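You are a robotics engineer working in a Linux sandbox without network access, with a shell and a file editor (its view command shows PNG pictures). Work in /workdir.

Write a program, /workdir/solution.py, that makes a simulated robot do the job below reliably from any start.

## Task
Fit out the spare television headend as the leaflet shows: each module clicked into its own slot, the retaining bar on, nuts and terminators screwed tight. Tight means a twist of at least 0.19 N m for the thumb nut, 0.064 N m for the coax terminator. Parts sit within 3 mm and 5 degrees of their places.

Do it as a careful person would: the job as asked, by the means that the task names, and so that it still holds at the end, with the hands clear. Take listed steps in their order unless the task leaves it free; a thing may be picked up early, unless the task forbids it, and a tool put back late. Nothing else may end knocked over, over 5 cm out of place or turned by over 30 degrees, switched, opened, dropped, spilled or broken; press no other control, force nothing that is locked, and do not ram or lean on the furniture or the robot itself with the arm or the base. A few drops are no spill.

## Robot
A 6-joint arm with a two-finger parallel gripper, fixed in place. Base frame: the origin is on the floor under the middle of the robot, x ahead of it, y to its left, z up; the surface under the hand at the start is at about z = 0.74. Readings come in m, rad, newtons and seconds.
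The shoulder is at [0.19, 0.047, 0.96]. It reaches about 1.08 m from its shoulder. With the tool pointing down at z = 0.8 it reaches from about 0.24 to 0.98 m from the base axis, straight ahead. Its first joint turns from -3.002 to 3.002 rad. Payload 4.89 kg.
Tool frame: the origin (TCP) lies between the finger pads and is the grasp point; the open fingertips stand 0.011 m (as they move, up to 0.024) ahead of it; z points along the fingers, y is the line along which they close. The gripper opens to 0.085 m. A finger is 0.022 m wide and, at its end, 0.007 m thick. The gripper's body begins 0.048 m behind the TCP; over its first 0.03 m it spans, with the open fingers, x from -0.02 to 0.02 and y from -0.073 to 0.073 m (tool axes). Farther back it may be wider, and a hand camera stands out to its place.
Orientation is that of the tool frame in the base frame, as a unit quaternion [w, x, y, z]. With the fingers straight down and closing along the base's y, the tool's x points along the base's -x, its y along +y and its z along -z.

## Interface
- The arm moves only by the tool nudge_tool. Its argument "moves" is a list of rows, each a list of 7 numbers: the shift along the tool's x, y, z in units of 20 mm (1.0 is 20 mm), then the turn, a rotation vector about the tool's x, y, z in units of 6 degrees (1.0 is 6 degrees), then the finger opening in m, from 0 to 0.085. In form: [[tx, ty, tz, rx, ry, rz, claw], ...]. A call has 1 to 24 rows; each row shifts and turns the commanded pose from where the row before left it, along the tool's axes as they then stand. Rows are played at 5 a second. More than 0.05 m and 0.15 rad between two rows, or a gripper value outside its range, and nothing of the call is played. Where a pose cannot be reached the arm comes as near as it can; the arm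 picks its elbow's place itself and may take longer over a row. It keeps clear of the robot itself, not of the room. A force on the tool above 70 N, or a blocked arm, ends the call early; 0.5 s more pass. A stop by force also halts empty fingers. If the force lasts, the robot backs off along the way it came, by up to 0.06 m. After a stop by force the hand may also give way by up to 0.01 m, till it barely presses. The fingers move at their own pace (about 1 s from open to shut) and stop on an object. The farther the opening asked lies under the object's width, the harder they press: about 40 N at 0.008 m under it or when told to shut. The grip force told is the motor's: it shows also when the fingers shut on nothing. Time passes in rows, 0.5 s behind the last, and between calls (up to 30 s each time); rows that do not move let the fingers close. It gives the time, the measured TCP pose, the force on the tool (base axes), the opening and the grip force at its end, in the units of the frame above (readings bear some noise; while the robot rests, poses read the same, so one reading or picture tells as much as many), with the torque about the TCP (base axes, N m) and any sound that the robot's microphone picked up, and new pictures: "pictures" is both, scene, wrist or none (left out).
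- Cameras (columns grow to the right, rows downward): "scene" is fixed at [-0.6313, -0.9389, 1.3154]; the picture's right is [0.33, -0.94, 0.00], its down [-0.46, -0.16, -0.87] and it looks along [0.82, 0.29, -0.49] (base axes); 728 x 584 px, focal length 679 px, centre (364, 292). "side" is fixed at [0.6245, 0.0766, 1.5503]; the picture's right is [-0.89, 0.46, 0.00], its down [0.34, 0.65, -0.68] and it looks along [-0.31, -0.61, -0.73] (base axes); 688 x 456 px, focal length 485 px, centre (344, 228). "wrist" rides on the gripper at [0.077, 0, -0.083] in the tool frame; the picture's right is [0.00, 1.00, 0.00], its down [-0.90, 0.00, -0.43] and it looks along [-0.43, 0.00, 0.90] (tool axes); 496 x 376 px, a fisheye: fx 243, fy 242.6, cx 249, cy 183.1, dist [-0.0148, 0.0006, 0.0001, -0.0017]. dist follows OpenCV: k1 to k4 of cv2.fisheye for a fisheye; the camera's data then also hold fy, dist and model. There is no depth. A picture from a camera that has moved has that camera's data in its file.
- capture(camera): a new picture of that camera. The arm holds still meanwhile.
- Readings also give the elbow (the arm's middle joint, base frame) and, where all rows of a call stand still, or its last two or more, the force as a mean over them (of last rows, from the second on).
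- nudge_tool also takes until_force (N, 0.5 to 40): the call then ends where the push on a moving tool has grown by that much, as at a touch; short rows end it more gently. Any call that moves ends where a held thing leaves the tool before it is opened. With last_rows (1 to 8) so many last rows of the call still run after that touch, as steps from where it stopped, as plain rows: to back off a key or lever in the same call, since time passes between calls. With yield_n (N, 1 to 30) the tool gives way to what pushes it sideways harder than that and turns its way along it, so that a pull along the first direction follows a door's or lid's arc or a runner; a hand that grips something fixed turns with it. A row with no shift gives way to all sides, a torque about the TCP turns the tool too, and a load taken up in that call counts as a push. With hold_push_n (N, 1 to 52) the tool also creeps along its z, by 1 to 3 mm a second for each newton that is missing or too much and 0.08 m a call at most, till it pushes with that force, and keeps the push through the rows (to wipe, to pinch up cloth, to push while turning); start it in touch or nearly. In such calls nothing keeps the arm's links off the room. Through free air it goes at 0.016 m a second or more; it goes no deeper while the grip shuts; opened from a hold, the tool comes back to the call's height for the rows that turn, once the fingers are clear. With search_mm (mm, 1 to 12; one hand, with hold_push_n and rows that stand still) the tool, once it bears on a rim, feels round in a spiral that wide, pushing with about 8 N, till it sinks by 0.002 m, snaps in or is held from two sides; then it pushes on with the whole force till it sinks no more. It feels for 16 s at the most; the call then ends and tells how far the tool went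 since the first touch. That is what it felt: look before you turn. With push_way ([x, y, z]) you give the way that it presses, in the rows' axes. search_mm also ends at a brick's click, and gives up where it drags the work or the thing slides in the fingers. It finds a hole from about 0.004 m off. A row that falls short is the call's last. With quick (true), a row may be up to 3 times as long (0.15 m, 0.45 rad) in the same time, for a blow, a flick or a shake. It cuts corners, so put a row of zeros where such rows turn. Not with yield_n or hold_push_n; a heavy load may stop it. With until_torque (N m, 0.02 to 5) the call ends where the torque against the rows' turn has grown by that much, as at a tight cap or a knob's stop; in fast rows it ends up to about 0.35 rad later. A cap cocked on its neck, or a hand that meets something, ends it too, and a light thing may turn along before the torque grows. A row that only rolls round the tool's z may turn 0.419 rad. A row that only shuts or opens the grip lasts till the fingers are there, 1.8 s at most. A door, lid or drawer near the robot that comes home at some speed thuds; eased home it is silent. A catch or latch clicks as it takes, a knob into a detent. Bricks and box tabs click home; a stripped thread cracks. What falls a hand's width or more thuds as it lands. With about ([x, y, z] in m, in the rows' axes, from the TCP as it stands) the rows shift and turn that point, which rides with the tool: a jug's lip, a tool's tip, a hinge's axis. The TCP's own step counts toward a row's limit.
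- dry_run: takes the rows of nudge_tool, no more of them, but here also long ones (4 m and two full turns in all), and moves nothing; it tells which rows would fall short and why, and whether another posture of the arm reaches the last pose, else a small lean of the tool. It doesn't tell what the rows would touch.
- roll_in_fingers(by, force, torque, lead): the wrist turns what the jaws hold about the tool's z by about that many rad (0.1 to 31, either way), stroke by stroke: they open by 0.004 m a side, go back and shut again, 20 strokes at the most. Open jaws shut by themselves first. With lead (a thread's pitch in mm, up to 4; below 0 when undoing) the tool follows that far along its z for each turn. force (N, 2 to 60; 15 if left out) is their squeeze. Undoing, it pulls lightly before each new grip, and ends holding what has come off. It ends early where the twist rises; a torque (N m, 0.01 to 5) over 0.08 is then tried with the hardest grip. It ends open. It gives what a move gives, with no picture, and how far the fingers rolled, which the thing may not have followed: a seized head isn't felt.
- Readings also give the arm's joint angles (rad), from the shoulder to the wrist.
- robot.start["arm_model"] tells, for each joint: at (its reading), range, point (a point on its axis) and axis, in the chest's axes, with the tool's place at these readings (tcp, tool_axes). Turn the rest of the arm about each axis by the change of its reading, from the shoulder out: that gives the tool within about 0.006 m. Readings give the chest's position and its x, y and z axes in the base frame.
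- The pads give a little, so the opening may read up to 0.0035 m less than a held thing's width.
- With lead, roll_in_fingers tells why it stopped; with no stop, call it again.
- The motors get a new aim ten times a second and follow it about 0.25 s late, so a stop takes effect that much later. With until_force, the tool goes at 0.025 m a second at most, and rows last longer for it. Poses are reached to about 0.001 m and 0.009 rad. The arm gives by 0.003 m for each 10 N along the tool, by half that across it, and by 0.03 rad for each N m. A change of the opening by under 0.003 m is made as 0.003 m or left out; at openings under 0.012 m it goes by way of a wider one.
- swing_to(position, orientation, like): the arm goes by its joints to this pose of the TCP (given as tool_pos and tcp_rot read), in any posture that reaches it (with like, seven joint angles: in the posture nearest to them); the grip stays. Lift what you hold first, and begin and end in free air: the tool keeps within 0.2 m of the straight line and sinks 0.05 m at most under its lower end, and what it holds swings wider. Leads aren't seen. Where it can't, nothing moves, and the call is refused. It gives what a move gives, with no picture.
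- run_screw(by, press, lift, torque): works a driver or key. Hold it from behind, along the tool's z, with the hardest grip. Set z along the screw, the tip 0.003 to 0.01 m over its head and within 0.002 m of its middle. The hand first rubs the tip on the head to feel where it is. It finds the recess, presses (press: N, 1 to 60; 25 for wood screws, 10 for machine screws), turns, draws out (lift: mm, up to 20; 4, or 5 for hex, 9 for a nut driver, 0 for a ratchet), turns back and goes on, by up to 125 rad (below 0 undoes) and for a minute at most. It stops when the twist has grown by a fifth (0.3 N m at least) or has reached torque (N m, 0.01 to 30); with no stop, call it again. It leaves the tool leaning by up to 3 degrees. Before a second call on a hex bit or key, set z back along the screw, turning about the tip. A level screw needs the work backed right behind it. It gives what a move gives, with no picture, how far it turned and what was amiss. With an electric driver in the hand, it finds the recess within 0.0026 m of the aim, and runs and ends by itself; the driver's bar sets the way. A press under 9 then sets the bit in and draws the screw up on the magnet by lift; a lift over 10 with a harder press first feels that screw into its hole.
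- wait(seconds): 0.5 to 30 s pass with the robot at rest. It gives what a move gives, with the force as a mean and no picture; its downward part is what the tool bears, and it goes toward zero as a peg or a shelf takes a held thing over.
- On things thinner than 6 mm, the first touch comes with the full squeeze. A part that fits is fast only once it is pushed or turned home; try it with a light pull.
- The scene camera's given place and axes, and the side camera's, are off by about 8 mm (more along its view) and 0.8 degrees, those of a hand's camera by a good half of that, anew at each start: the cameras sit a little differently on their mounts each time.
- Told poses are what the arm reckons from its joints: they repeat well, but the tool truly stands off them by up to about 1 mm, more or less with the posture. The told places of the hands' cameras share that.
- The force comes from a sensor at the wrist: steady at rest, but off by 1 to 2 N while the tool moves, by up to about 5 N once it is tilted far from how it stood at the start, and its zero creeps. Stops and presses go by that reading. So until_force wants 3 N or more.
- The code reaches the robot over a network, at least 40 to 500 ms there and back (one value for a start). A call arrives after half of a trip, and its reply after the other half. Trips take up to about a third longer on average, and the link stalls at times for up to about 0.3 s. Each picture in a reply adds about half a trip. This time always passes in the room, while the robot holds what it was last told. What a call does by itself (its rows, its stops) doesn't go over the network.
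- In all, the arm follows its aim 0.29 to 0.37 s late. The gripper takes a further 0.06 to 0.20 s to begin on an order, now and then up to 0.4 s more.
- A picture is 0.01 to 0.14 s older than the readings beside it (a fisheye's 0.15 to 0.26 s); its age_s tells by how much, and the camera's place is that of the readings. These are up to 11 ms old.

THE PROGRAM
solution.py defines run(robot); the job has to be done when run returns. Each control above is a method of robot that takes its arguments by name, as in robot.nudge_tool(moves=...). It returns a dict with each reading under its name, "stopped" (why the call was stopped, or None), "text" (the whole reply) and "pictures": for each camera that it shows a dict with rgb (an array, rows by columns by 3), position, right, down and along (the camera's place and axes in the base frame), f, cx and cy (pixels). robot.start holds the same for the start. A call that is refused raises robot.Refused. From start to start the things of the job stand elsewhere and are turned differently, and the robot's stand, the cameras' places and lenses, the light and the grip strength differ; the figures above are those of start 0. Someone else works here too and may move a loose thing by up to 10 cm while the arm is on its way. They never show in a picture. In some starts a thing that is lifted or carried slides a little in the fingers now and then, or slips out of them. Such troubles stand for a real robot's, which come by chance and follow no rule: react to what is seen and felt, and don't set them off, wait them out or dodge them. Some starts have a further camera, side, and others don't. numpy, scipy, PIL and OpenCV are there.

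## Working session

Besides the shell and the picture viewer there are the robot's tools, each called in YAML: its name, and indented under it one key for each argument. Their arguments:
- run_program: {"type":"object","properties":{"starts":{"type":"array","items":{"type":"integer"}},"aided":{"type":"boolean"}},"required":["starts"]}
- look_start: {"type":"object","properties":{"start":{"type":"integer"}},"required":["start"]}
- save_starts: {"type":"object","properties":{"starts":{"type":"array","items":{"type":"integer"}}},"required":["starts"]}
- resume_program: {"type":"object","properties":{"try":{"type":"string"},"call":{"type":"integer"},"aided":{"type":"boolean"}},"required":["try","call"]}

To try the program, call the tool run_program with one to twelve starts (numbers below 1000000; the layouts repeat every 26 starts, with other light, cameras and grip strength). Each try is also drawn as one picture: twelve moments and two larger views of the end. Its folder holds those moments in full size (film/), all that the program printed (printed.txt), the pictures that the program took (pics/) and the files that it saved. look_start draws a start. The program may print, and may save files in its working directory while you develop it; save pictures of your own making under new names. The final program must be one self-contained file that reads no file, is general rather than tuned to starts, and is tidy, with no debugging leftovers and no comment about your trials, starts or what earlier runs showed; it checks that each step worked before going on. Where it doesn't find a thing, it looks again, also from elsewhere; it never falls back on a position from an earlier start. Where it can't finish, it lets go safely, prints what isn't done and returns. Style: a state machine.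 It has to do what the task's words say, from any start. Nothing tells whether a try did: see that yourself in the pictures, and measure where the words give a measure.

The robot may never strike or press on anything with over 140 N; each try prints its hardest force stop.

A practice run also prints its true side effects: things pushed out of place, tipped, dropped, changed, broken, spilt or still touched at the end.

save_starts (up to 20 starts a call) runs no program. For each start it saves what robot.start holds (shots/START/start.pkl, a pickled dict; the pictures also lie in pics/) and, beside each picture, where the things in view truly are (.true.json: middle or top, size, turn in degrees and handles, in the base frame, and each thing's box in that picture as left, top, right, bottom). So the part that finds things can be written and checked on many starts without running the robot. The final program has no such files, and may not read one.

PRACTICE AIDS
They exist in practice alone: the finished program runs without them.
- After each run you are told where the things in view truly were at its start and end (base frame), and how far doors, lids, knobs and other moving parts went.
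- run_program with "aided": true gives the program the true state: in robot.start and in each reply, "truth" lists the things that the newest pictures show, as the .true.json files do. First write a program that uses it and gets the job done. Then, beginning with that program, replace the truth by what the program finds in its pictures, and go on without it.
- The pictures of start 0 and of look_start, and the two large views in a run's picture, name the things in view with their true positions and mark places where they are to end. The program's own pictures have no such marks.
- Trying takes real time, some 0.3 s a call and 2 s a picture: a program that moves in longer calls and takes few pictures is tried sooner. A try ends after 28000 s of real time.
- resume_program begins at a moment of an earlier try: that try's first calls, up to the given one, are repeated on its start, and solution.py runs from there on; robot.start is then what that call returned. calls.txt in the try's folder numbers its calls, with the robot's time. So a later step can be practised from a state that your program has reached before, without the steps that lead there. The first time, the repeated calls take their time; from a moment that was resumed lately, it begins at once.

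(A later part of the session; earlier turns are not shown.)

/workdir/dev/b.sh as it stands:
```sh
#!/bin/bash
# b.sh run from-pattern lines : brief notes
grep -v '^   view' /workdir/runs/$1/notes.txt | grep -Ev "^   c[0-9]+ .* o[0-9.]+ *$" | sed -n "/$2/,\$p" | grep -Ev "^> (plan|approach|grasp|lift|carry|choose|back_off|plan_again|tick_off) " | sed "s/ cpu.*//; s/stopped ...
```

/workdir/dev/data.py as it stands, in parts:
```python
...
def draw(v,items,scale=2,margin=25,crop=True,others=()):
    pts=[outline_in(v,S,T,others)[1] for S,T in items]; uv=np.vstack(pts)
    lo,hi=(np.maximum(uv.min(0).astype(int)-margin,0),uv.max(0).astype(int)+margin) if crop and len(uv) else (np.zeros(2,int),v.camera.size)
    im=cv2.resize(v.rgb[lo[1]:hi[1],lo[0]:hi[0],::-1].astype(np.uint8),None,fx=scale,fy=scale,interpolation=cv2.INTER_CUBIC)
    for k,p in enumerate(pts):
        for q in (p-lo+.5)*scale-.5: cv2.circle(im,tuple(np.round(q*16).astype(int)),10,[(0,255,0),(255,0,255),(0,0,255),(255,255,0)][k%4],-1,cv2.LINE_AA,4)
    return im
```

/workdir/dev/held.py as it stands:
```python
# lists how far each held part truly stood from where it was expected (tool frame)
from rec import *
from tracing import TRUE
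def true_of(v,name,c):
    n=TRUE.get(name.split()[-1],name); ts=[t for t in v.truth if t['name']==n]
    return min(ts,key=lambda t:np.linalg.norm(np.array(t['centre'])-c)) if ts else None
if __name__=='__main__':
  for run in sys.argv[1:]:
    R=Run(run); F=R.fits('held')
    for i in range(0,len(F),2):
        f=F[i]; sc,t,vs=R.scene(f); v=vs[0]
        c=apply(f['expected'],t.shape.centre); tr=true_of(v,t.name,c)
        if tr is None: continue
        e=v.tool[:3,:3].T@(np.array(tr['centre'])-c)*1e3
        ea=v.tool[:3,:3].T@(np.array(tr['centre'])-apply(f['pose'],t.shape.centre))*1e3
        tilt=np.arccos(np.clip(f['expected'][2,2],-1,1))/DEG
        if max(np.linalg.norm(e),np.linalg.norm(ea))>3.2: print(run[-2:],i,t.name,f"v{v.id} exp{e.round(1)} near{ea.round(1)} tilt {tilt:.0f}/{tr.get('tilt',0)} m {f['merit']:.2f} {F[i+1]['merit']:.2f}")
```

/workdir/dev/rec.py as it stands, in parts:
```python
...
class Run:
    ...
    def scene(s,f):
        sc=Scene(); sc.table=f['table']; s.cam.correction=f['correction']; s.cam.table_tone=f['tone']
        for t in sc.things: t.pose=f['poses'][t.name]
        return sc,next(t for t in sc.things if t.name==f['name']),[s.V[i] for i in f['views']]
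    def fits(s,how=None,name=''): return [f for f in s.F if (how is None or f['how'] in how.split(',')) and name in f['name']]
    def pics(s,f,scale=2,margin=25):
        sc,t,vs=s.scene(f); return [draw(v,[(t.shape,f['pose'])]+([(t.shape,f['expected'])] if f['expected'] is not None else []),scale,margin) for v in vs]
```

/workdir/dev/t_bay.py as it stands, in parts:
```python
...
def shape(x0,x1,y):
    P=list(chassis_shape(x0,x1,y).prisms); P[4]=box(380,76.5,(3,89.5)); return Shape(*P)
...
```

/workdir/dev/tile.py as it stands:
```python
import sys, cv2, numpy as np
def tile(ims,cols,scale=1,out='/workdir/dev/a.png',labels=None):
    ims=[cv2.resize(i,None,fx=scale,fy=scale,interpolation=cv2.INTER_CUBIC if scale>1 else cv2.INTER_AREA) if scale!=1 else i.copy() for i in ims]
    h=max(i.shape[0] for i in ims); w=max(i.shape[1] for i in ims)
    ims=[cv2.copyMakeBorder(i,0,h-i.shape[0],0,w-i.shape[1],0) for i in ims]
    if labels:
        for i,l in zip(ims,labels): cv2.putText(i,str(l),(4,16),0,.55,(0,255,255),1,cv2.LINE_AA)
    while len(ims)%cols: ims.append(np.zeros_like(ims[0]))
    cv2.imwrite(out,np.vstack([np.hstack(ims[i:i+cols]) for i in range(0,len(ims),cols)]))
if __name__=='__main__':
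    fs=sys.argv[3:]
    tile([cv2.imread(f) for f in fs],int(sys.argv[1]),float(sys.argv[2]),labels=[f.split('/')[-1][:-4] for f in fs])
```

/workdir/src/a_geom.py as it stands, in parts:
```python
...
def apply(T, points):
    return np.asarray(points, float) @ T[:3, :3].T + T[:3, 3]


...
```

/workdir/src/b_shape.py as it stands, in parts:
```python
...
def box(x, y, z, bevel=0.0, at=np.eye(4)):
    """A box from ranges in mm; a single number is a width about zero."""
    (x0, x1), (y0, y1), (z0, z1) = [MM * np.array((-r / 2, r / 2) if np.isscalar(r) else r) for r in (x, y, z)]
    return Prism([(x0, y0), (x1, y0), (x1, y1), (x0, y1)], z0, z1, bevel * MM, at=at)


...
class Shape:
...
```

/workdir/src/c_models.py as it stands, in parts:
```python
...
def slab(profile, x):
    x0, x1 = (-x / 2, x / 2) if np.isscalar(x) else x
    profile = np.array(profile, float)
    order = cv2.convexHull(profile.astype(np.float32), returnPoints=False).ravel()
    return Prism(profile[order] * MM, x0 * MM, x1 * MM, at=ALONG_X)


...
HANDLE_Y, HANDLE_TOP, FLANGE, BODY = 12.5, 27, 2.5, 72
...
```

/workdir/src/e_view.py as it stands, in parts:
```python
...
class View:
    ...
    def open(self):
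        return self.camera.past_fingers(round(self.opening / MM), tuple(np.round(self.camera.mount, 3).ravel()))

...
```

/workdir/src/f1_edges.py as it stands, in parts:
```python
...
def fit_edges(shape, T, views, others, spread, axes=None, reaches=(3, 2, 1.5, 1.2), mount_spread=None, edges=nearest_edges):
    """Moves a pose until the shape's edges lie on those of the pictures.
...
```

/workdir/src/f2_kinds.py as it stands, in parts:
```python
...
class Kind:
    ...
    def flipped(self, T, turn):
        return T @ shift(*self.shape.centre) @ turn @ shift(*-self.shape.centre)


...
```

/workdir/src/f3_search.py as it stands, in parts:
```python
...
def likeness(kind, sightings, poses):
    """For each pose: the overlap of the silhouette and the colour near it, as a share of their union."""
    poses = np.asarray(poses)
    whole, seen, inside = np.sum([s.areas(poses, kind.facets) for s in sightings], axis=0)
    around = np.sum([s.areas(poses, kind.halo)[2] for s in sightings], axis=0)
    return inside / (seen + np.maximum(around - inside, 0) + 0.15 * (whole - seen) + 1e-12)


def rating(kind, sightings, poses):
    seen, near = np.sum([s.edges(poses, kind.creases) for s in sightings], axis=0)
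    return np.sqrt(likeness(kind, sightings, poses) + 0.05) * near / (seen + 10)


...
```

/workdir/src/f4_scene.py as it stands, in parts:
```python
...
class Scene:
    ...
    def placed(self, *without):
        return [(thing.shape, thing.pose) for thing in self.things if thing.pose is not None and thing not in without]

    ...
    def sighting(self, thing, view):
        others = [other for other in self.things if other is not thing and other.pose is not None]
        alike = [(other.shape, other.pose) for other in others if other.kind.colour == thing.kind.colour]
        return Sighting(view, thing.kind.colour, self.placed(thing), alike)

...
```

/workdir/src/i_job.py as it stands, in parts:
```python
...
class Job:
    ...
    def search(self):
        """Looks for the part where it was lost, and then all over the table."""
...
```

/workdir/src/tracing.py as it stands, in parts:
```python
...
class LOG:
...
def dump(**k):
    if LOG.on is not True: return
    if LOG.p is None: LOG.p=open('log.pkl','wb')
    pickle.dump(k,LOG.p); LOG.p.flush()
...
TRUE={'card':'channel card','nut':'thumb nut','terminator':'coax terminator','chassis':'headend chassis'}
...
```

```bash
cd /workdir/dev; OMP_NUM_THREADS=1 python - <<'E'
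from rec import *
R=Run('015_start34'); f=R.fits('polish','bar')[2]
print({t['name']:t['size'] for t in R.V[f['views'][0]].truth})
tile(R.pics(f,2.5,10),2,1)
E
cd ..; dev/b.sh 015_start28 '^> inspect right thumb' 32;  dev/b.sh 015_start32 '^> inspect left thumb' 32
```

```text
{'retaining bar': [0.319, 0.015, 0.014], 'power module': [0.047, 0.092, 0.107], 'fan module': [0.037, 0.092, 0.107], 'channel card': [0.025, 0.092, 0.107], 'blank filler': [0.025, 0.092, 0.099], 'thumb nut': [0.026, 0.026, 0.017], 'coax terminator': [0.015, 0.015, 0.02], 'headend chassis': [0.38, 0.104, 0.119], 'card stand': [0.18, 0.22, 0.036]}
> inspect right thumb nut t1255
  follow right thumb nut 0.92 at[108,-116,6] tilt1 moved 1.4 TRUE[1.4,1.3,1.4]
  hole None -0.005236148834228516
  level right thumb nut 1.00 at[108,-116,9] tilt0 moved 0.0 TRUE[1.5,1.2,-1.1]
  plan cost 0.42 stops 0 grasp 0 w25 lift 0.025
  confirm right thumb nut 0.89 at[108,-116,8] tilt0 moved 0.7 TRUE[1.6,0.4,-1.0]
  level right thumb nut 1.00 at[108,-116,9] tilt0 moved 0.0 TRUE[1.5,1.0,-1.1]
   c333 p[243.7,-611.6,769.0] d[0.2,-0.6,0.1] F[0.6,-0.5,0.5] o0.0431 {uf6}  
   c335 p[244.1,-611.6,794.5] d[0.6,-0.6,0.6] F[-0.5,-0.8,-0.5] o0.0245 {uf15}  
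  held right thumb nut 0.92 at[124,-43,140] tilt1 slid[0.0,0.1,0.8][-0.0,1.2,0.0] TRUE[0.3,0.2,0.6]
  held right thumb nut 0.61 at[118,-44,147] tilt8 slid[3.5,-0.1,-5.8][0.0,8.0,-0.0] TRUE[-3.6,-4.2,-6.3]
  sight chassis 0.88 at[0,0,59] tilt0 moved 0.5 TRUE[0.8,1.3,-0.8]
> start_thread right thumb nut t1295
   c339 p[283.2,-673.2,886.0] d[0.4,0.2,6.8] F[1.0,2.3,0.3] o0.0245 {uf3} STOP 
  on thread 6.8 of 9.1
> screw right thumb nut t1300
   c340 p[280.5,-671.7,885.3] d[0.0,0.0,0.0] F[0.4,0.0,1.1] o0.0 ROLL the grip shut on nothing {'fingers rolled': 1.745, 'strokes': 2}
  screw 6.1 off [-2.3  1.7] tilt 1.3
!! right thumb nut: it did not come tight
   c343 p[279.9,-671.1,946.0] d[-0.6,0.6,0.7] F[0.7,0.1,0.2] o0.0431 {uf25}  
> inspect right thumb nut t1327
  follow right thumb nut 0.17 at[121,-43,118] tilt0 moved 3.2 TRUE[7.4,-20.6,-15.9]
  find right thumb nut 0.71 at[132,-24,101] tilt40 moved 31.2 TRUE[1.5,0.6,1.3]
  follow module stand 0.97 at[297,70,17] tilt0 moved 1.0 TRUE[0.4,0.6,0.3]
!! right thumb nut: it is not where it was
   c347 p[283.8,-675.0,950.6] d[-0.2,0.3,0.2] F[1.2,-0.9,0.1] o0.0849 {uf25}  
> inspect right thumb nut t1340
  follow right thumb nut 0.71 at[132,-24,101] tilt40 moved 0.4 TRUE[1.7,0.5,1.1]
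  find right thumb nut 0.70 at[132,-24,100] tilt34 moved 1.7 TRUE[1.6,0.7,2.3]
  hole None -0.015669822692871094
  polish right thumb nut 1.00 at[132,-24,101] tilt39 moved 0.0 TRUE[1.7,0.5,1.0]
!! right thumb nut: the hand cannot get at it
> inspect left thumb nut t1041
  follow left thumb nut 0.95 at[334,-54,7] tilt2 moved 2.4 TRUE[1.0,-2.1,0.1]
  hole None -0.032850027084350586
  level left thumb nut 1.00 at[334,-54,9] tilt0 moved 0.0 TRUE[1.1,-2.0,-1.8]
  plan cost 0.44 stops 0 grasp 0 w25 lift 0.025
  confirm left thumb nut 0.85 at[333,-54,8] tilt0 moved 1.0 TRUE[0.4,-2.7,-1.7]
  level left thumb nut 1.00 at[333,-54,9] tilt0 moved 0.0 TRUE[0.4,-2.5,-1.8]
   c302 p[94.0,-845.3,769.9] d[0.4,0.2,0.3] F[0.2,-0.2,0.7] o0.0432 {uf6}  
   c304 p[93.4,-845.8,794.9] d[-0.2,-0.3,0.3] F[-0.2,-0.3,-0.2] o0.0243 {uf15}  
  held left thumb nut 0.68 at[-175,-45,140] tilt1 slid[-0.6,-0.1,0.4][0.0,0.9,0.0] TRUE[0.0,-0.6,0.3]
  held left thumb nut 0.95 at[-176,-45,142] tilt5 slid[-0.9,-0.1,-0.8][0.0,4.8,0.0] TRUE[-0.8,-1.4,-1.0]
  sight chassis 0.53 at[1,0,59] tilt0 moved 1.6 TRUE[1.3,-0.5,-1.6]
> find_chassis_again left thumb nut t1077
  follow chassis 0.82 at[0,0,59] tilt0 moved 1.3 TRUE[0.7,-1.4,-1.5]
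  level chassis 1.00 at[0,0,59] tilt0 moved 0.0 TRUE[0.5,-1.7,-1.5]
  held left thumb nut 0.88 at[-174,-44,140] tilt1 slid[-0.9,-0.1,-0.2][0.0,1.0,0.0] TRUE[0.0,-0.9,0.3]
  held left thumb nut 0.41 at[-178,-44,147] tilt37 slid[15.0,-0.0,-2.2][0.0,-37.0,-0.0] TRUE[-2.4,-3.2,-6.2]
  sight chassis 0.50 at[2,0,59] tilt0 moved 1.8 TRUE[1.6,-0.4,-1.6]
> start_thread left thumb nut t1096
   c312 p[461.9,-492.9,885.6] d[-0.2,-0.6,6.1] F[-1.1,-0.3,-0.4] o0.0243 {uf3} STOP 
  on thread 6.1 of 9.1
> screw left thumb nut t1101
   c313 p[461.1,-493.0,884.2] d[0.0,0.0,0.0] F[-0.5,-0.3,0.7] o0.0 ROLL the grip shut on nothing {'heard': 'thud', 'fingers rolled': 1.047, 'strokes': 1}
  screw 4.7 off [-1.  -0.7] tilt 2.5
!! left thumb nut: it did not come tight
   c316 p[461.1,-493.1,944.8] d[0.0,-0.1,0.6] F[-0.2,-1.0,-0.5] o0.0429 {uf25}  
> inspect left thumb nut t1128
  follow left thumb nut 0.05 at[-173,-42,118] tilt0 moved 2.8 TRUE[-111.8,-26.7,-110.7]
  find left thumb nut 0.91 at[-77,-104,8] tilt0 moved 158.5 TRUE[-0.1,-2.7,-0.7]
!! left thumb nut: it is not where it was
   c320 p[454.0,-490.9,955.5] d[0.1,-0.1,0.6] F[-0.2,0.0,-0.1] o0.0852 {uf25}  
> inspect left thumb nut t1141
```

View /workdir/dev/a.png

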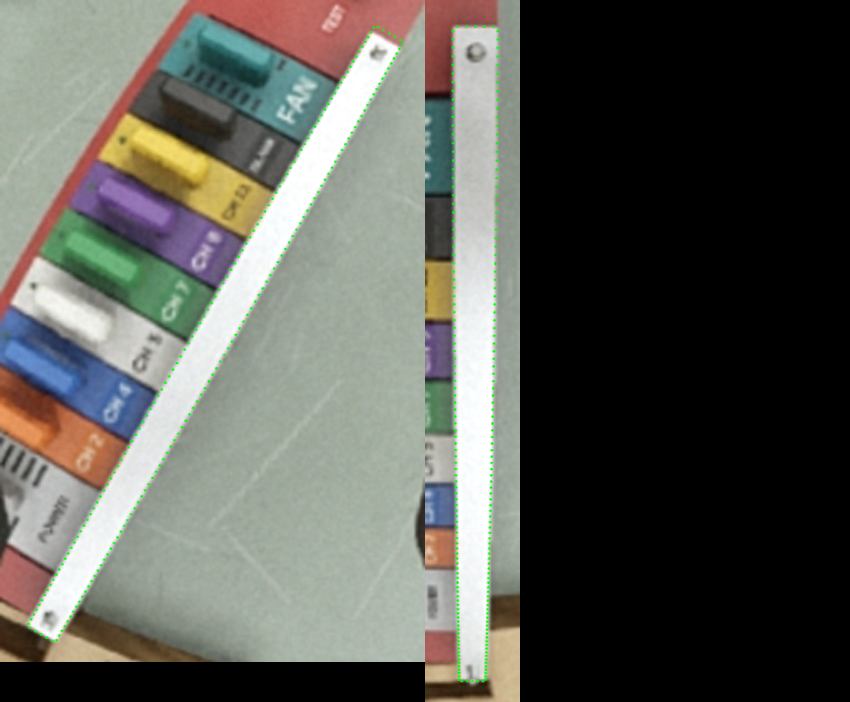

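```bash
cd /workdir; for s in 26 27 28 29 32 33 34 35; do python - $s <<'E'
import sys,re
L=open(f'/workdir/runs/015_start{sys.argv[1]}/notes.txt').read().split('\n'); o=''
for i,l in enumerate(L):
    if l.startswith('> start_thread') or l.startswith('> take_to_screw'):
        tr=[x for x in L[:i] if x.startswith('  held')][-2]
        o+=f"\n{sys.argv[1]} {l.split()[1][:5]} {l.split()[2][0]}{l.split()[-3][0]} {re.search(r'TRUE(.*?) ',tr).group(1)}"
    if o:
        if "'until_force': 3}" in l and 'start_thread' in L[i-2]+L[i-3]+L[i-1]: o+=' touch'+re.search(r' d\[.*?,.*?,(.*?)\]',l).group(1)+' F'+re.search(r'F(\[.*?\])',l).group(1)
        if 'search_mm' in l and any('start_thread' in x for x in L[i-4:i]): o+=' FEEL'+str(re.search(r"'went': (\[.*?\])",l).group(1)).replace(' ','').replace('0.00','')
        if 'on thread' in l: o+=' on'+l.split()[2]
        if 'fingers rolled' in l: o+=' r'+re.search(r"rolled': ([-0-9.]*)",l).group(1)[:4]+('T' if 'rose to the torque' in l else '?' if 'rose' in l or 'nothing' in l else '')
        if l.startswith('  screw'): o+='/'+l.split()[1]
        if 'tight' in l: o+=' !!'
print(o.strip())
E
done
```

```text
26 start ln [-1.5,-1.2,-0.2] touch6.5 F[0.2,0.9,0.0] on6.5 r12.0/4.5 r12.0/3.4 r12.0/1.7 r1.88T/2.1
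26 start rn [-1.2,-1.2,0.5] touch9.4 F[0.1,1.0,0.7] FEEL[14,08,-31] on6.0 r12.0/4.5 r12.0/4.0 r12.0/3.0 r1.78T/3.1 !!
26 take_ rn [-1.2,-1.2,0.5] r0.0T/-1.2
27 start ln [-1.1,-1.8,-0.5] touch9.6 F[-0.7,0.2,0.7] FEEL[11,12,-34] on6.0 r12.0/4.2 r12.0/3.0 r12.0/1.8 r2.39T/1.5
27 start rn [-1.0,-1.6,-1.1] touch9.9 F[-0.1,0.2,0.4] FEEL[15,19,-34] on6.4 r12.0/4.2 r12.0/2.5 r12.0/0.4 r2.44T/0.0
28 start ln [0.4,1.0,0.6] touch5.1 F[0.2,-0.6,0.6] on5.1 r12.0/2.8 r12.0/0.9 r12.0/-0.3 r1.81T/-0.5
28 start rn [0.3,0.2,0.6] touch6.8 F[1.0,2.3,0.3] on6.8 r1.74?/6.1 !!
29 start ln [-2.3,2.1,-1.2] touch9.9 F[-1.0,-0.5,0.6] FEEL[23,-15,-32] on6.2 r12.0/4.8 r12.0/4.2 r12.0/3.3 r2.02T/3.4 !!
29 take_ ln [-2.3,2.1,-1.2] r0.15T/-1.6
29 start rn [-0.3,0.2,-1.3] touch9.3 F[-0.6,-0.1,-0.4] FEEL[-1,18,-34] on6.1 r12.0/3.9 r12.0/2.6 r12.0/0.8 r2.07T/0.7
29 start ft [-0.3,1.3,-0.8] touch2.6 F[-0.6,-0.8,-0.3] on2.6 r12.0/0.7 r12.0/-1.1 r0.68T/-1.3
29 start rt [-0.3,0.7,-0.0] touch2.3 F[-0.7,-1.0,0.3] on2.2 r12.0/1.4 r12.0/-0.3 r0.89T/-0.4
32 start ln [0.0,-0.9,0.3] touch6.1 F[-1.1,-0.3,-0.4] on6.1 r1.04?/4.7 !!
32 start ln [-0.5,-1.3,-0.6] touch5.8 F[-0.4,-0.3,0.8] on5.8 r12.0/3.5 r12.0/2.2 r12.0/0.2 r1.90T/0.7
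32 start rn [0.2,-1.7,-1.1] touch7.7 F[0.4,1.9,0.0] FEEL[-03,11,01] on6.3 r12.0/3.7 r12.0/3.3 r12.0/2.4 r2.42T/2.6
33 start ln [-0.2,-0.4,0.0] touch6.3 F[0.4,-0.5,-0.1] on6.3 r12.0/3.7 r12.0/3.3 r12.0/2.2 r2.05T/2.1
33 start rn [-0.4,0.1,-0.5] touch6.6 F[0.8,1.8,-0.5] on6.6 r12.0/6.6 r12.0/4.2 r12.0/2.5 r3.33T/1.8
33 start ft [0.0,0.1,-0.1] touch3.1 F[-0.3,0.2,-0.6] on3.1 r12.0/3.0 r12.0/2.0 r3.08T/1.6
33 start rt [0.4,-0.4,-0.3] touch7.4 F[0.8,0.0,0.3] on7.4 r12.0/6.2 r12.0/4.2 r3.7T/3.8 !!
33 take_ rt [0.4,-0.4,-0.3] r0.01T/-0.3
34 start ln [0.3,0.4,-1.6] touch10.1 F[1.3,-0.3,2.2] FEEL[-01,-25,-31] on6.7 r12.0/5.2 r12.0/5.1 r12.0/4.1 r1.37T/4.1 !!
34 take_ ln [0.3,0.4,-1.6] r0.14T/-0.1
34 start rn [0.7,-0.2,-0.2] touch7.1 F[0.3,-2.2,1.4] on7.1 r12.0/8.0 r12.0/6.5 r12.0/6.2 r6.12T/6.0 !!
34 take_ rn [0.7,-0.2,-0.2] r0.14T/-0.9
34 start ft [1.1,0.2,-1.2] touch3.6 F[1.1,-0.6,1.5] on3.6 r12.0/2.7 r12.0/1.7 r0.89T/1.6
34 start rt [0.7,0.5,0.3] touch3.1 F[0.1,-1.1,1.6] on3.1 r12.0/1.0 r12.0/1.1 r0.54T/1.1
35 start ln [-0.0,0.2,0.2] touch9.0 F[1.3,-0.7,0.4] FEEL[-05,-23,-32] on5.9 r12.0/5.1 r12.0/2.7 r12.0/2.8 r2.28T/2.4
35 start rn [-0.2,-1.6,0.7] touch7.8 F[0.7,0.6,1.3] FEEL[-02,-01,-03] on5.5 r12.0/3.0 r12.0/1.7 r12.0/0.8 r1.90T/0.6
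35 start ft [0.3,-0.5,0.3] touch3.6 F[0.7,-0.9,1.1] on3.6 r12.0/3.2 r12.0/1.4 r1.08T/1.3
35 start rt [0.6,-0.3,-0.8] touch8.6 F[0.1,-1.1,-0.2] FEEL[-03,-01,-02] on3.2 r12.0/2.0 r12.0/0.9 r0.85T/0.9
```

```bash
cd /workdir; export W=150; dev/b.sh 015_start27 '^> inspect power' 42; echo; dev/b.sh 015_start35 '^> inspect blank' 40
```

```text
> inspect power module t116
  follow power module 0.83 at[213,169,22] tilt88 moved 2.1 TRUE[0.7,-0.6,0.3]
  level power module 1.00 at[212,169,23] tilt89 moved 0.0 TRUE[-0.0,-0.9,-1.0]
  plan cost 0.86 stops 1 grasp 23 w72 lift 0.050
  confirm power module 0.81 at[212,169,23] tilt89 moved 1.1 TRUE[-0.0,-1.4,-1.0]
  level power module 1.00 at[212,169,23] tilt89 moved 0.0 TRUE[0.0,-1.0,-1.0]
   c33 p[340.0,-840.9,781.2] d[-0.2,-0.2,-0.3] F[-0.1,0.2,0.0] o0.0851 {uf6}  
   c35 p[339.9,-841.8,830.9] d[-0.3,-1.1,-0.6] F[-0.6,0.4,-4.0] o0.0719 {uf15}  
  held power module 0.63 at[-589,-180,46] tilt89 slid[0.2,0.4,2.5][0.0,-0.8,0.1] TRUE[1.5,-1.2,1.2]
  held power module 0.63 at[-589,-180,46] tilt88 slid[-0.0,0.3,2.7][0.0,-1.0,0.1] TRUE[1.3,-1.0,1.4]
> put_down power module t182
   c38 p[649.0,-33.0,789.6] d[-0.4,-0.4,-0.1] F[-0.4,0.2,-3.6] o0.0719 {uf4}  
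   c39 p[650.0,-33.2,782.0] d[0.6,-0.6,10.3] F[-0.8,-0.3,-2.4] o0.0719 {uf3} STOP 
> inspect power module t191
  follow power module 0.82 at[-590,-179,22] tilt89 moved 0.9 TRUE[-0.1,-1.0,0.5]
  level power module 1.00 at[-590,-179,23] tilt89 moved 0.0 TRUE[-0.1,-1.2,-1.0]
  plan cost 0.54 stops 0 grasp 17 w36 lift 0.025
  confirm power module 0.70 at[-590,-178,23] tilt90 moved 1.2 TRUE[-0.5,-1.0,-0.4]
  level power module 1.00 at[-590,-179,23] tilt89 moved 0.0 TRUE[-0.2,-1.1,-1.0]
   c47 p[699.6,-75.5,778.1] d[0.1,-0.1,0.3] F[0.8,-2.5,-2.0] o0.0543 {uf6}  
   c49 p[699.8,-75.8,802.9] d[0.3,-0.4,0.1] F[0.8,-2.1,-6.6] o0.0361 {uf15}  
  held power module 0.32 at[-136,-2,180] tilt0 slid[0.9,-0.1,0.5][0.0,-0.3,0.0] TRUE[25.1,24.1,15.4]
  held power module 0.30 at[-182,-2,221] tilt29 slid[-33.7,-0.0,-4.1][0.1,-29.3,-0.0] TRUE[-7.9,-8.8,-26.0]
  sight chassis 1.00 at[0,0,59] tilt0 moved 0.4 TRUE[0.3,-1.1,-1.0]
> insert power module t227
   c54 p[462.7,-501.1,943.5] d[-0.4,-0.0,-0.0] F[-0.2,0.3,-1.0] o0.0361 {uf6}  
   c55 p[462.6,-500.9,924.0] d[-0.5,0.2,0.5] F[-0.4,0.4,-1.0] o0.0361 {uf7}  
   c56 p[461.9,-502.7,868.0] d[-1.2,-1.6,4.5] F[-2.1,0.5,11.6] o0.0361 {uf20}  
> press power module t244
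   c61 p[471.3,-491.7,886.1] d[-1.1,-0.4,25.2] F[-0.2,1.9,2.8] o0.0 {uf25} STOP 
  press 3.2 
   c63 p[471.9,-491.8,885.5] d[-0.5,-0.5,24.6] F[-0.5,0.5,4.3] o0.0 {uf38} STOP 
  press 2.6 
!! power module: it did not click home
   c65 p[473.5,-490.9,903.4] d[1.1,0.4,-1.1] F[-0.3,-0.2,-0.5] o0.0 {uf25}  
> inspect power module t260
  follow power module 0.33 at[-134,-4,71] tilt1 moved 4.1 TRUE[25.7,8.3,43.6]
  find power module 0.59 at[-230,-3,71] tilt28 moved 190.5 TRUE[-43.2,-59.4,42.8]
  follow retaining bar 0.72 at[-77,-174,6] tilt2 moved 1.5 TRUE[0.6,-1.0,0.2]
!! power module: it is not where it was
   c69 p[466.4,-479.2,899.5] d[-0.4,-0.4,-8.5] F[-0.2,0.2,-0.1] o0.0851 {uf25}  
> inspect power module t280

> inspect blank filler t608
  follow blank filler 0.87 at[-212,-211,20] tilt96 moved 2.2 TRUE[-0.2,-1.2,0.5]
  polish blank filler 1.00 at[-212,-211,20] tilt96 moved 0.0 TRUE[-0.2,-1.2,0.5]
  plan cost 1.23 stops 0 grasp 18 w36 lift 0.025
  confirm blank filler 0.82 at[-212,-211,19] tilt95 moved 1.2 TRUE[-0.1,-0.8,0.8]
  polish blank filler 1.00 at[-212,-211,20] tilt95 moved 0.0 TRUE[-0.2,-1.0,0.4]
   c192 p[383.9,510.5,771.1] d[0.3,0.3,0.4] F[1.1,2.6,0.3] o0.0541 {uf6}  
   c194 p[383.6,510.4,795.3] d[0.0,0.2,-0.4] F[0.4,2.0,-0.4] o0.036 {uf15}  
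  sight chassis 1.00 at[0,0,59] tilt0 moved 0.7 TRUE[0.1,-0.8,-1.0]
  held blank filler 0.52 at[51,-2,184] tilt0 slid[-2.0,-0.3,5.4][0.0,-0.3,0.0] TRUE[0.2,-3.3,-0.6]
  held blank filler 0.51 at[51,-2,183] tilt1 slid[-1.4,-0.4,5.5][-0.0,-0.9,0.1] TRUE[0.2,-3.6,-0.2]
  sight chassis 1.00 at[0,0,59] tilt0 moved 0.5 TRUE[0.1,-0.8,-1.0]
> insert blank filler t646
   c199 p[581.7,169.9,942.0] d[-0.4,-0.6,-0.2] F[0.2,-6.2,2.1] o0.036 {uf6}  
   c200 p[582.0,170.0,922.2] d[-0.1,-0.5,0.0] F[0.6,-5.8,2.7] o0.036 {uf7}  
   c201 p[582.0,170.3,913.5] d[-0.1,-0.2,51.3] F[0.9,-3.4,2.6] o0.036 {uf20} STOP 
!! blank filler: it did not go into its slot
   c202 p[582.4,175.6,976.1] d[-0.4,-0.5,0.4] F[-0.3,-6.6,1.5] o0.036 {uf25}  
  sight chassis 1.00 at[0,0,59] tilt0 moved 0.6 TRUE[0.0,-0.8,-1.0]
  held blank filler 0.54 at[57,-2,186] tilt1 slid[-0.4,-0.3,-0.0][-0.2,0.0,0.3] TRUE[-0.4,-3.6,-0.9]
  held blank filler 0.51 at[57,-2,186] tilt2 slid[-2.5,-0.0,1.1][-0.1,1.8,0.2] TRUE[-0.3,-4.1,-1.3]
  sight chassis 1.00 at[0,0,59] tilt0 moved 0.6 TRUE[0.1,-0.8,-1.0]
> insert blank filler t667
   c206 p[582.0,170.0,942.0] d[0.2,-0.3,0.2] F[-0.1,-6.4,2.4] o0.036 {uf6}  
   c207 p[581.9,169.1,922.2] d[0.1,-1.2,0.4] F[-0.8,-4.4,2.3] o0.036 {uf7}  
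   c208 p[582.5,169.9,914.1] d[0.7,-0.4,52.3] F[-0.1,-4.5,4.1] o0.036 {uf20} STOP 
!! blank filler: it did not go into its slot
   c209 p[582.0,169.6,977.1] d[-0.6,-0.9,-0.1] F[-0.2,-5.9,1.4] o0.036 {uf25}  
  sight chassis 1.00 at[0,0,59] tilt0 moved 0.5 TRUE[-0.1,-0.8,-1.0]
  held blank filler 0.52 at[57,-2,186] tilt1 slid[-1.5,-0.0,1.4][-0.1,1.0,0.0] TRUE[-0.1,-5.1,-0.3]
  held blank filler 0.52 at[56,-2,186] tilt2 slid[-2.2,0.0,1.9][-0.1,1.5,-0.0] TRUE[-0.1,-5.4,-0.4]
  sight chassis 1.00 at[0,-1,59] tilt0 moved 0.5 TRUE[0.1,-0.8,-1.0]
> insert blank filler t689
   c213 p[581.9,166.7,941.5] d[0.2,-0.1,0.1] F[-0.0,-6.5,1.8] o0.036 {uf6}  
   c214 p[582.0,166.8,922.2] d[0.3,0.0,0.8] F[-0.0,-5.6,5.2] o0.036 {uf7}  
   c215 p[582.7,167.0,921.6] d[1.0,0.2,60.2] F[0.8,-4.4,2.2] o0.036 {uf20} STOP 
!! blank filler: it did not go into its slot
   c216 p[581.3,170.3,977.0] d[-1.0,-0.0,0.1] F[-0.1,-6.3,1.9] o0.036 {uf25}  
  sight chassis 0.96 at[0,0,59] tilt0 moved 0.5 TRUE[-0.0,-0.8,-1.0]
  held blank filler 0.25 at[59,-3,185] tilt1 slid[1.9,0.0,-1.7][-0.1,-0.8,0.2] TRUE[-0.4,-2.3,-5.3]
```

```bash
cd /workdir/dev; OMP_NUM_THREADS=1 python - <<'E'
from rec import *
ims=[];lab=[]
for run,idx in (('015_start27',[0,2]),('015_start35',[16,18,22]),('015_start30',[0]),('015_start28',[0]),('015_start29',[16]),('015_start32',[24])):
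  R=Run(run); F=R.fits('held')
  for i in idx:
    f=F[i]; sc,t,vs=R.scene(f)
    ims+=[draw(vs[0],[(t.shape,f['pose'])],1,600)[20:330,60:440]]; lab.append(f"{run[-2:]} {f['name'][:6]} {f['merit']:.2f} v{f['views'][0]}")
tile(ims,3,1,labels=lab)
E
```

```text
(no output)
```

View /workdir/dev/a.png

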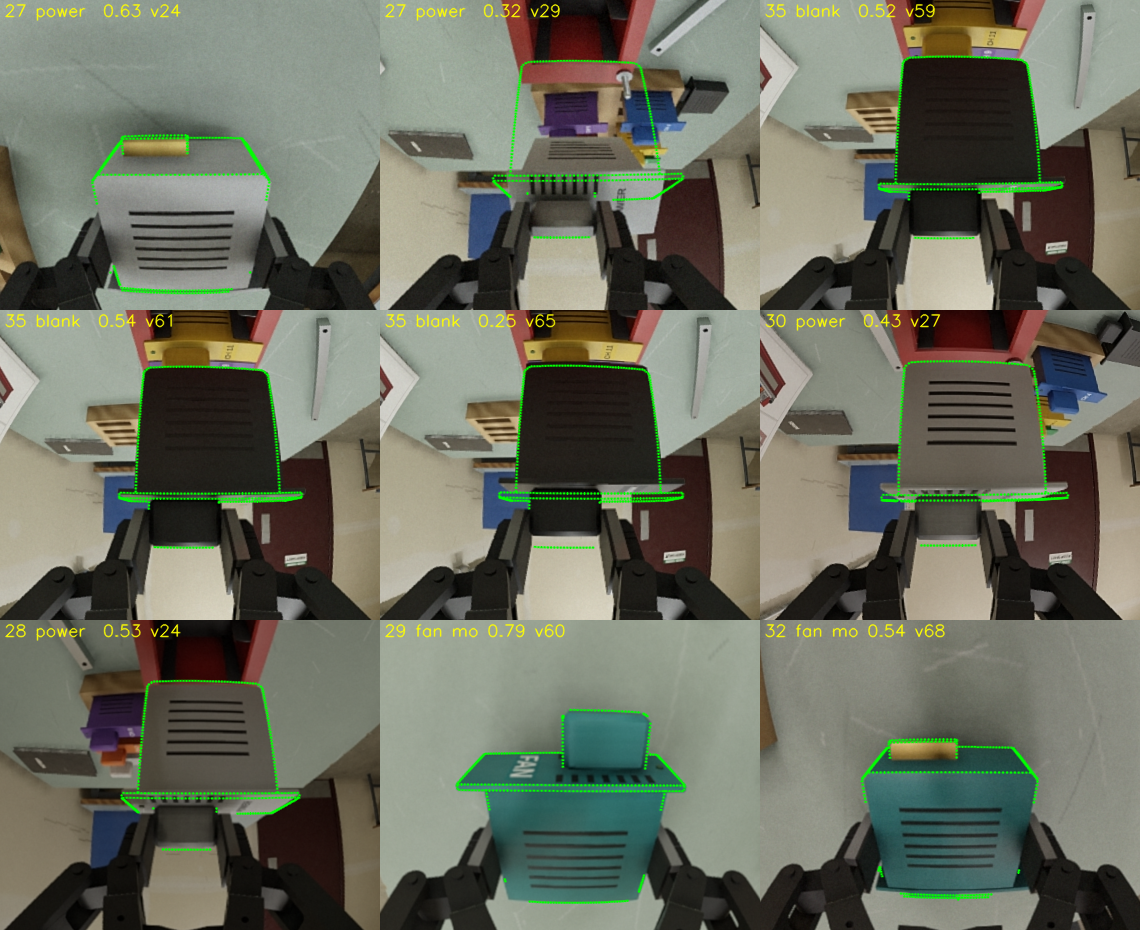

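```bash
cd /workdir; for s in 26 27 28 29 30 31 32 33 34 35; do python - $s <<'E'
import sys,re
L=open(f'/workdir/runs/015_start{sys.argv[1]}/notes.txt').read().split('\n'); o=sys.argv[1]
for i,l in enumerate(L):
    if l.startswith('> insert'):
        name=l.split()[2][:3]; tr=[x for x in L[:i] if x.startswith('  held')][-2]
        j=next(k for k in range(i+1,len(L)) if L[k].startswith('>')); calls=[x for x in L[i+1:j] if 'until_force' in x]
        last=calls[-1]; f=int(re.search(r"until_force': (\d+)",last).group(1)); dz=float(re.search(r' d\[.*?,.*?,(.*?)\]',last).group(1))
        h={6:82,7:62,20:2}[f]+dz; F=re.search(r'F\[.*?,.*?,(.*?)\]',last).group(1)
        pr=[x.split()[1]+('s' if 'snap' in x else '') for x in L[j:j+12] if x.startswith('  press')]
        o+=f" {name}{h:.0f}"+('*' if 'stopped' in last else '')+(f"({','.join(pr)})" if pr else '')
print(o)
E
done;  export W=150; dev/b.sh 015_start33 '^> inspect rear term' 200 | grep -B12 -A6 -m1 'did not close'; dev/b.sh 015_start26 '^> inspect orange' 12
```

```text
26 pow2(0.2s) ora7(-0.1s) blu6(-0.2s) whi6(-0.1s) gre7(0.0s) pur7(0.0s) yel7(0.0s) bla5(-0.2s) fan2(0.2s)
27 pow6(3.2,2.6) pow2(0.2s) ora7(-0.2s) blu7(-0.2s) whi8(-0.1s) gre7(-0.2s) pur6(-0.4s) yel7(-0.1s) bla6(0.1s) fan3(0.1s)
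28 pow67* pow2(0.1s) ora8(0.1s) blu6(-0.0s) whi6(0.2s) gre8(0.2s) pur86* pur84* pur84* pur84* pur8(0.0s) yel7(0.0s) bla5(0.1s) fan2(0.0s)
29 pow2(0.2s) ora6(-0.1s) blu7(0.0s) whi6(0.0s) gre6(0.0s) pur8(0.0s) yel7(0.2s) bla6(-0.1s) fan67* fan2(0.4s)
30 pow73* pow3(0.4s) ora7(-0.0s) blu8(-0.0s) whi7(0.0s) gre6(0.0s) pur7(-0.1s) yel94* yel93* yel92* yel92* yel92* yel92*
31 pow3(0.2s) ora7(-0.1s) blu8(-0.1s) whi6(0.0s) gre7(0.0s) pur5(0.0s) yel96* yel96* yel96* yel96* yel68* yel69*
32 pow2(-0.0s) ora6(-0.0s) blu7(0.1s) whi7(-0.2s) gre8(0.1s) pur7(0.0s) yel95* yel96* yel6(-0.2s) bla5(0.0s) fan2(0.2s)
33 pow1(0.1s) ora7(-0.1s) blu6(-0.1s) whi6(0.0s) gre8(-0.1s) pur7(0.1s) yel8(0.1s) bla6(-0.1s) fan2(0.4s)
34 pow2(0.1s) ora7(-0.2s) blu8(-0.2s) whi6(0.0s) gre7(-0.1s) pur7(-0.1s) yel7(-0.1s) bla6(0.0s) fan2(0.2s)
35 pow2(0.3s) ora7(0.1s) blu7(0.2s) whi5(0.1s) gre6(0.1s) pur8(0.2s) yel7(0.2s) bla53* bla54* bla62* bla68* bla68* bla6(-0.1s) fan2(0.3s)
  held rear terminator 0.99 at[353,-158,32] tilt93 slid[-1.3,-0.0,1.6][0.0,-3.0,-0.0] TRUE[1.0,0.9,0.8]
> put_down rear terminator t1883
   c399 p[149.1,-644.0,773.8] d[0.1,-0.9,-0.2] F[0.2,-0.8,-0.0] o0.0149 {uf4}  
   c400 p[149.1,-644.1,768.2] d[0.1,-1.0,12.2] F[0.3,0.1,0.2] o0.0149 {uf3} STOP 
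> inspect rear terminator t1892
  follow rear terminator 0.87 at[351,-161,6] tilt91 moved 2.9 TRUE[-0.1,1.2,0.4]
  hole 1.6483707427978516 0.14799022674560547
  level rear terminator 1.00 at[351,-161,7] tilt90 moved 0.0 TRUE[0.2,0.7,-0.7]
  plan cost 1.88 stops 1 grasp 18 w15 lift 0.025
  confirm rear terminator 0.77 at[350,-162,7] tilt90 moved 1.3 TRUE[-0.4,-0.4,-0.5]
  level rear terminator 1.00 at[351,-161,7] tilt90 moved 0.0 TRUE[0.1,0.6,-0.7]
   c413 p[155.0,-628.5,767.4] d[0.4,0.0,-0.2] F[1.1,1.7,0.8] o0.0335 {uf6}  
!! rear terminator: the fingers did not close on it
   c416 p[175.8,-591.6,809.8] d[-0.1,0.1,-0.1] F[0.4,1.4,0.0] o0.0328 {uf25}  
> inspect rear terminator t1943
  follow rear terminator 0.00 at[352,-162,7] tilt90 moved 20.3 TRUE[-67.5,20.8,-0.7]
  find rear terminator 0.85 at[385,-224,7] tilt90 moved 74.1 TRUE[0.2,0.6,-0.6]
!! rear terminator: it is not where it was
   c421 p[148.0,-640.9,849.5] d[-0.1,-0.1,0.2] F[1.1,0.5,-0.5] o0.0853 {uf25}  
> inspect orange card t252
  follow orange card 0.79 at[-362,45,60] tilt3 moved 98.8 TRUE[-0.5,-3.3,-1.1]
  level orange card 1.00 at[-361,46,59] tilt0 moved 0.0 TRUE[-0.3,-1.8,-0.2]
  plan cost 0.12 stops 0 grasp 34 w36 lift 0.045
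  confirm orange card 0.60 at[-362,48,59] tilt0 moved 3.0 TRUE[-2.9,-0.4,-0.1]
  level orange card 1.00 at[-361,45,59] tilt0 moved 0.0 TRUE[-0.2,-1.9,-0.2]
   c72 p[607.4,-382.8,872.1] d[-0.2,0.2,16.5] F[-0.4,0.8,0.5] o0.0544 {uf6} STOP 
!! orange card: the fingers met something
   c73 p[607.6,-382.6,915.2] d[-0.3,-0.1,-0.1] F[-0.2,-0.2,-0.3] o0.0544 {uf25}  
> inspect orange card t284
  follow orange card 0.68 at[-361,45,59] tilt0 moved 95.5 TRUE[-0.2,-2.1,-0.3]
  find orange card 0.68 at[-361,45,59] tilt0 moved 95.4 TRUE[-0.2,-2.0,-0.2]
```

```bash
cd /workdir; for s in 27 28 29 32; do grep -v '^   ' runs/015_start$s/notes.txt | grep -B4 '!!.*not where' | grep -E "follow|find|confirm|!!" | sed "s/ cpu.*//; s/^/$s/" ; done; cd dev; cat > t_twin.py <<'E'
from rec import *
LOG.on=False
from held import true_of
for s in range(26,36):
    R=Run(f'015_start{s}'); o=''
    for f in R.fits('follow'):
        sc,t,vs=R.scene(f)
        if not t.is_module or len(vs)!=2: continue
        tr=true_of(vs[-1],t.name,apply(f['pose'],t.shape.centre)); 
        if tr is None: continue
        S=[sc.sighting(t,v) for v in vs]; m=[]
        for T in (f['pose'],t.kind.flipped(f['pose'],t.kind.twins[0])):
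            T,sup=fit_edges(t.shape,T,vs,sc.placed(t),(4,4,1.5,2,2,4),reaches=(5,3,2,1.5,1.2))
            m.append((np.sqrt(sup*likeness(t.kind,S,[T])[0]),rating(t.kind,S,[T])[0]))
        o+=f" {t.name[:2]}{(m[0][0]-m[1][0])*100:.0f}/{(m[0][1]/m[1][1]-1)*100:.0f}"
    print(s,o)
E
OMP_NUM_THREADS=1 python t_twin.py
```

```text
27  follow power module 0.33 at[-134,-4,71] tilt1 moved 4.1 TRUE[25.7,8.3,43.6]
27  find power module 0.59 at[-230,-3,71] tilt28 moved 190.5 TRUE[-43.2,-59.4,42.8]
27  follow retaining bar 0.72 at[-77,-174,6] tilt2 moved 1.5 TRUE[0.6,-1.0,0.2]
27!! power module: it is not where it was
27  follow card stand 0.70 at[-359,-58,17] tilt0 moved 0.7 TRUE[0.7,-0.3,-0.2]
27  find card stand 0.74 at[-359,-58,18] tilt0 moved 0.8 TRUE[0.7,-0.3,-0.5]
27  follow blue card 0.77 at[-286,-109,58] tilt1 moved 1.7 TRUE[0.6,-0.9,-0.3]
27  follow purple card 0.80 at[-295,1,58] tilt1 moved 1.9 TRUE[0.4,-0.7,-0.2]
27!! power module: it is not where it was
27  follow purple card 0.20 at[-294,0,59] tilt0 moved 96.2 TRUE[26.3,14.6,-0.5]
27  find purple card 0.80 at[-324,8,59] tilt0 moved 36.5 TRUE[-0.0,-0.4,-0.3]
27  follow yellow card 0.40 at[-375,-117,59] tilt4 moved 97.6 TRUE[9.0,10.7,-1.0]
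27  find yellow card 0.79 at[-389,-119,59] tilt0 moved 18.7 TRUE[-0.1,-1.1,-0.5]
27!! white card: it is not where it was
27  follow blank filler 0.19 at[-313,-217,11] tilt89 moved 96.1 TRUE[-22.6,53.0,-0.2]
27  find blank filler 0.87 at[-335,-271,11] tilt89 moved 61.0 TRUE[0.5,-0.7,-0.0]
27  follow card stand 0.96 at[-380,-59,17] tilt0 moved 0.9 TRUE[-0.2,-1.5,-0.2]
27!! blank filler: it is not where it was
28  follow purple card 0.04 at[-251,103,59] tilt0 moved 1.6 TRUE[11.4,36.2,-0.6]
28  find purple card 0.62 at[-285,94,66] tilt16 moved 47.2 TRUE[-6.7,5.8,-7.2]
28  follow yellow card 0.31 at[-343,-8,59] tilt2 moved 99.4 TRUE[-41.5,-18.2,-0.6]
28  find yellow card 0.67 at[-397,-6,62] tilt12 moved 71.5 TRUE[-5.5,-0.6,-3.5]
28!! blue card: it is not where it was
28  follow purple card 0.36 at[-288,91,65] tilt17 moved 100.3 TRUE[-6.9,2.1,-7.1]
28  find purple card 0.66 at[-283,85,58] tilt0 moved 31.5 TRUE[1.3,1.3,-0.0]
28  follow yellow card 0.54 at[-397,-8,59] tilt13 moved 100.2 TRUE[-4.7,-1.8,-0.8]
28  find yellow card 0.61 at[-392,-22,59] tilt0 moved 118.9 TRUE[8.2,-8.5,-0.4]
28!! white card: it is not where it was
28  follow right thumb nut 0.17 at[121,-43,118] tilt0 moved 3.2 TRUE[7.4,-20.6,-15.9]
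28  find right thumb nut 0.71 at[132,-24,101] tilt40 moved 31.2 TRUE[1.5,0.6,1.3]
28  follow module stand 0.97 at[297,70,17] tilt0 moved 1.0 TRUE[0.4,0.6,0.3]
28!! right thumb nut: it is not where it was
29  follow power module 0.10 at[479,-122,22] tilt88 moved 6.4 TRUE[13.0,59.8,-0.4]
29  find power module 0.72 at[447,-71,22] tilt89 moved 66.2 TRUE[-0.7,1.3,-0.7]
29!! power module: it is not where it was
32  follow left thumb nut 0.05 at[-173,-42,118] tilt0 moved 2.8 TRUE[-111.8,-26.7,-110.7]
32  find left thumb nut 0.91 at[-77,-104,8] tilt0 moved 158.5 TRUE[-0.1,-2.7,-0.7]
32!! left thumb nut: it is not where it was
32  follow right thumb nut 0.00 at[217,-226,8] tilt180 moved 17.0 TRUE[-17.0,84.5,-1.5]
32  find right thumb nut 0.80 at[169,-298,8] tilt0 moved 86.5 TRUE[-0.3,-1.1,-1.4]
32  follow front terminator 0.86 at[162,-144,7] tilt89 moved 20.6 TRUE[0.1,-0.6,-1.1]
32  follow rear terminator 0.82 at[304,-216,7] tilt90 moved 0.7 TRUE[-0.8,-1.8,-0.9]
32!! right thumb nut: it is not where it was
26  po16/4 po14/7 or3/3 or9/7 bl12/4 wh9/8 gr11/2 pu9/-0 ye7/-0 bl29/44 bl15/9 fa27/43 fa29/51
27  po19/25 po21/17 po2/12 po3/10 bl15/8 pu21/15 po19/25 or11/-1 bl14/7 wh7/31 gr-1/-7 pu3/16 ye6/2 wh16/7 gr13/4 pu10/-1 ye9/-3 bl5/42 bl23/31 fa13/6
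28  po24/36 or18/15 bl0/0 pu5/20 ye4/21 bl12/13 wh-2/-7 pu2/3 ye3/4 wh7/7 gr5/3 pu9/-1 ye14/4 bl25/36 fa19/36 fa19/14
29  po-0/7 po23/50 or17/8 bl13/2 wh8/-2 gr8/-1 pu10/2 ye12/-2 bl25/35 fa26/32 fa20/13
30  po22/28 or16/7 bl8/7 wh4/-1 gr13/10 pu14/3 ye6/-2
31  po9/2 or5/1 bl4/6 wh8/-1 gr8/1 pu6/1 ye6/8
32  po27/49 po27/39 or17/8 bl7/3 wh10/1 gr15/12 pu1/1 ye16/6 bl21/30 bl29/46 fa24/30 fa24/30
33  po20/31 po18/12 or11/3 bl15/10 wh16/8 gr9/4 pu7/5 ye14/2 bl20/34 bl26/46 fa12/8 fa22/40
34  po24/38 or16/2 bl14/5 wh14/10 gr15/7 pu11/2 ye11/0 bl20/25 fa28/34
35  po18/14 po18/16 or11/-0 bl18/9 wh17/9 gr11/4 pu8/3 ye11/2 bl21/7 bl27/47 fa21/40
```

```bash
cd /workdir/dev; cat > heldset.py <<'E'
from rec import *
from held import true_of
import pickle
def build(runs):
    out=[]
    for run in runs:
        R=Run(run); F=[f for f in R.fits('held')]; seen=set()
        for f in F:
            if f['views'][0] in seen: continue
            seen.add(f['views'][0])
            sc,t,vs=R.scene(f); v=vs[0]
            tr=true_of(v,t.name,apply(f['expected'],t.shape.centre))
            ch=[x for x in v.truth if x['name']=='headend chassis']
            if tr: out.append(dict(run=run,id=v.id,name=t.name,pic=dict(position=v.told[:3,3],down=v.told[:3,1],along=v.told[:3,2],rgb=v.picture),cam=R.cam,tool=v.tool,opening=v.opening,expected=f['expected'],truth=tr,correction=f['correction'],tone=f['tone']))
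    return out
def load():
    S=pickle.load(open('/tmp/held.pkl','rb')); sc=Scene()
    for c in S:
        c['cam'].correction=c['correction']; c['cam'].table_tone=c['tone']
        yield c,sc,next(t for t in sc.things if t.name==c['name']),View(c['cam'],c['pic'],c['tool'],c['opening'])
if __name__=='__main__':
    S=build(sys.argv[1:]); pickle.dump(S,open('/tmp/held.pkl','wb')); print(len(S))
E
OMP_NUM_THREADS=1 python heldset.py 015_start{26,27,28,29,30,31,32,33,34,35} 014_start{2,4,5,9}; OMP_NUM_THREADS=1 python - <<'E'
from heldset import *
LOG.on=False
C=[x for x in load() if x[2].is_module and x[0]['truth'].get('tilt',0)<=1 and x[0]['expected'][2,2]>.99]
C=C[::2]; print(len(C))
def shape(thick,plug,ht=27,hb=2.5,hw=12,hl=18,fl=2.5,fw=3,y0=-48,y1=44,half=36,ch=3,body=72,dt=0):
    profile=[(side*y,z) for side in (-1,1) for y,z in ((half,0),(half,ch-body),(half-ch,-body))]
    return Shape(slab(profile,thick+dt),box(thick+fw,(y0,y1),(0,fl)),box(hw,(HANDLE_Y-hl,HANDLE_Y+hl),(0.5,ht),bevel=hb),*[box(4,(-3,27),(-body-8,-body))]*plug)
def score(**k):
    S=[];E=[]
    for c,sc,t,v in C:
        th={'p':44,'f':34}.get(t.name[0],22) if 'card' not in t.name else 22
        sh=shape(th,'filler' not in t.name,**k)
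        T,s=fit_edges(sh,c['expected'],[v],[],(2,.4,2,.3,2,.3),v.tool,reaches=(5,3,2,1.5)); S.append(s)
    return np.mean(S).round(3)
print(score())
for k,vals in dict(ht=(26,26.5),hb=(3.5,4.5),hw=(11,13),fl=(2,3),fw=(2,2.5,3.5),y0=(-48.5,-47.5),y1=(43.5,44.5),half=(35.5,36.5),ch=(2,4),body=(71,73),dt=(-1,1)).items():
    print(k,[(x,score(**{k:x})) for x in vals])
E
```

```text
217
43
0.736
ht [(26, np.float32(0.759)), (26.5, np.float32(0.745))]
hb [(3.5, np.float32(0.734)), (4.5, np.float32(0.748))]
hw [(11, np.float32(0.744)), (13, np.float32(0.74))]
fl [(2, np.float32(0.744)), (3, np.float32(0.717))]
fw [(2, np.float32(0.751)), (2.5, np.float32(0.747)), (3.5, np.float32(0.714))]
y0 [(-48.5, np.float32(0.714)), (-47.5, np.float32(0.744))]
y1 [(43.5, np.float32(0.735)), (44.5, np.float32(0.719))]
half [(35.5, np.float32(0.672)), (36.5, np.float32(0.773))]
ch [(2, np.float32(0.735)), (4, np.float32(0.733))]
body [(71, np.float32(0.755)), (73, np.float32(0.714))]
dt [(-1, np.float32(0.714)), (1, np.float32(0.747))]
```

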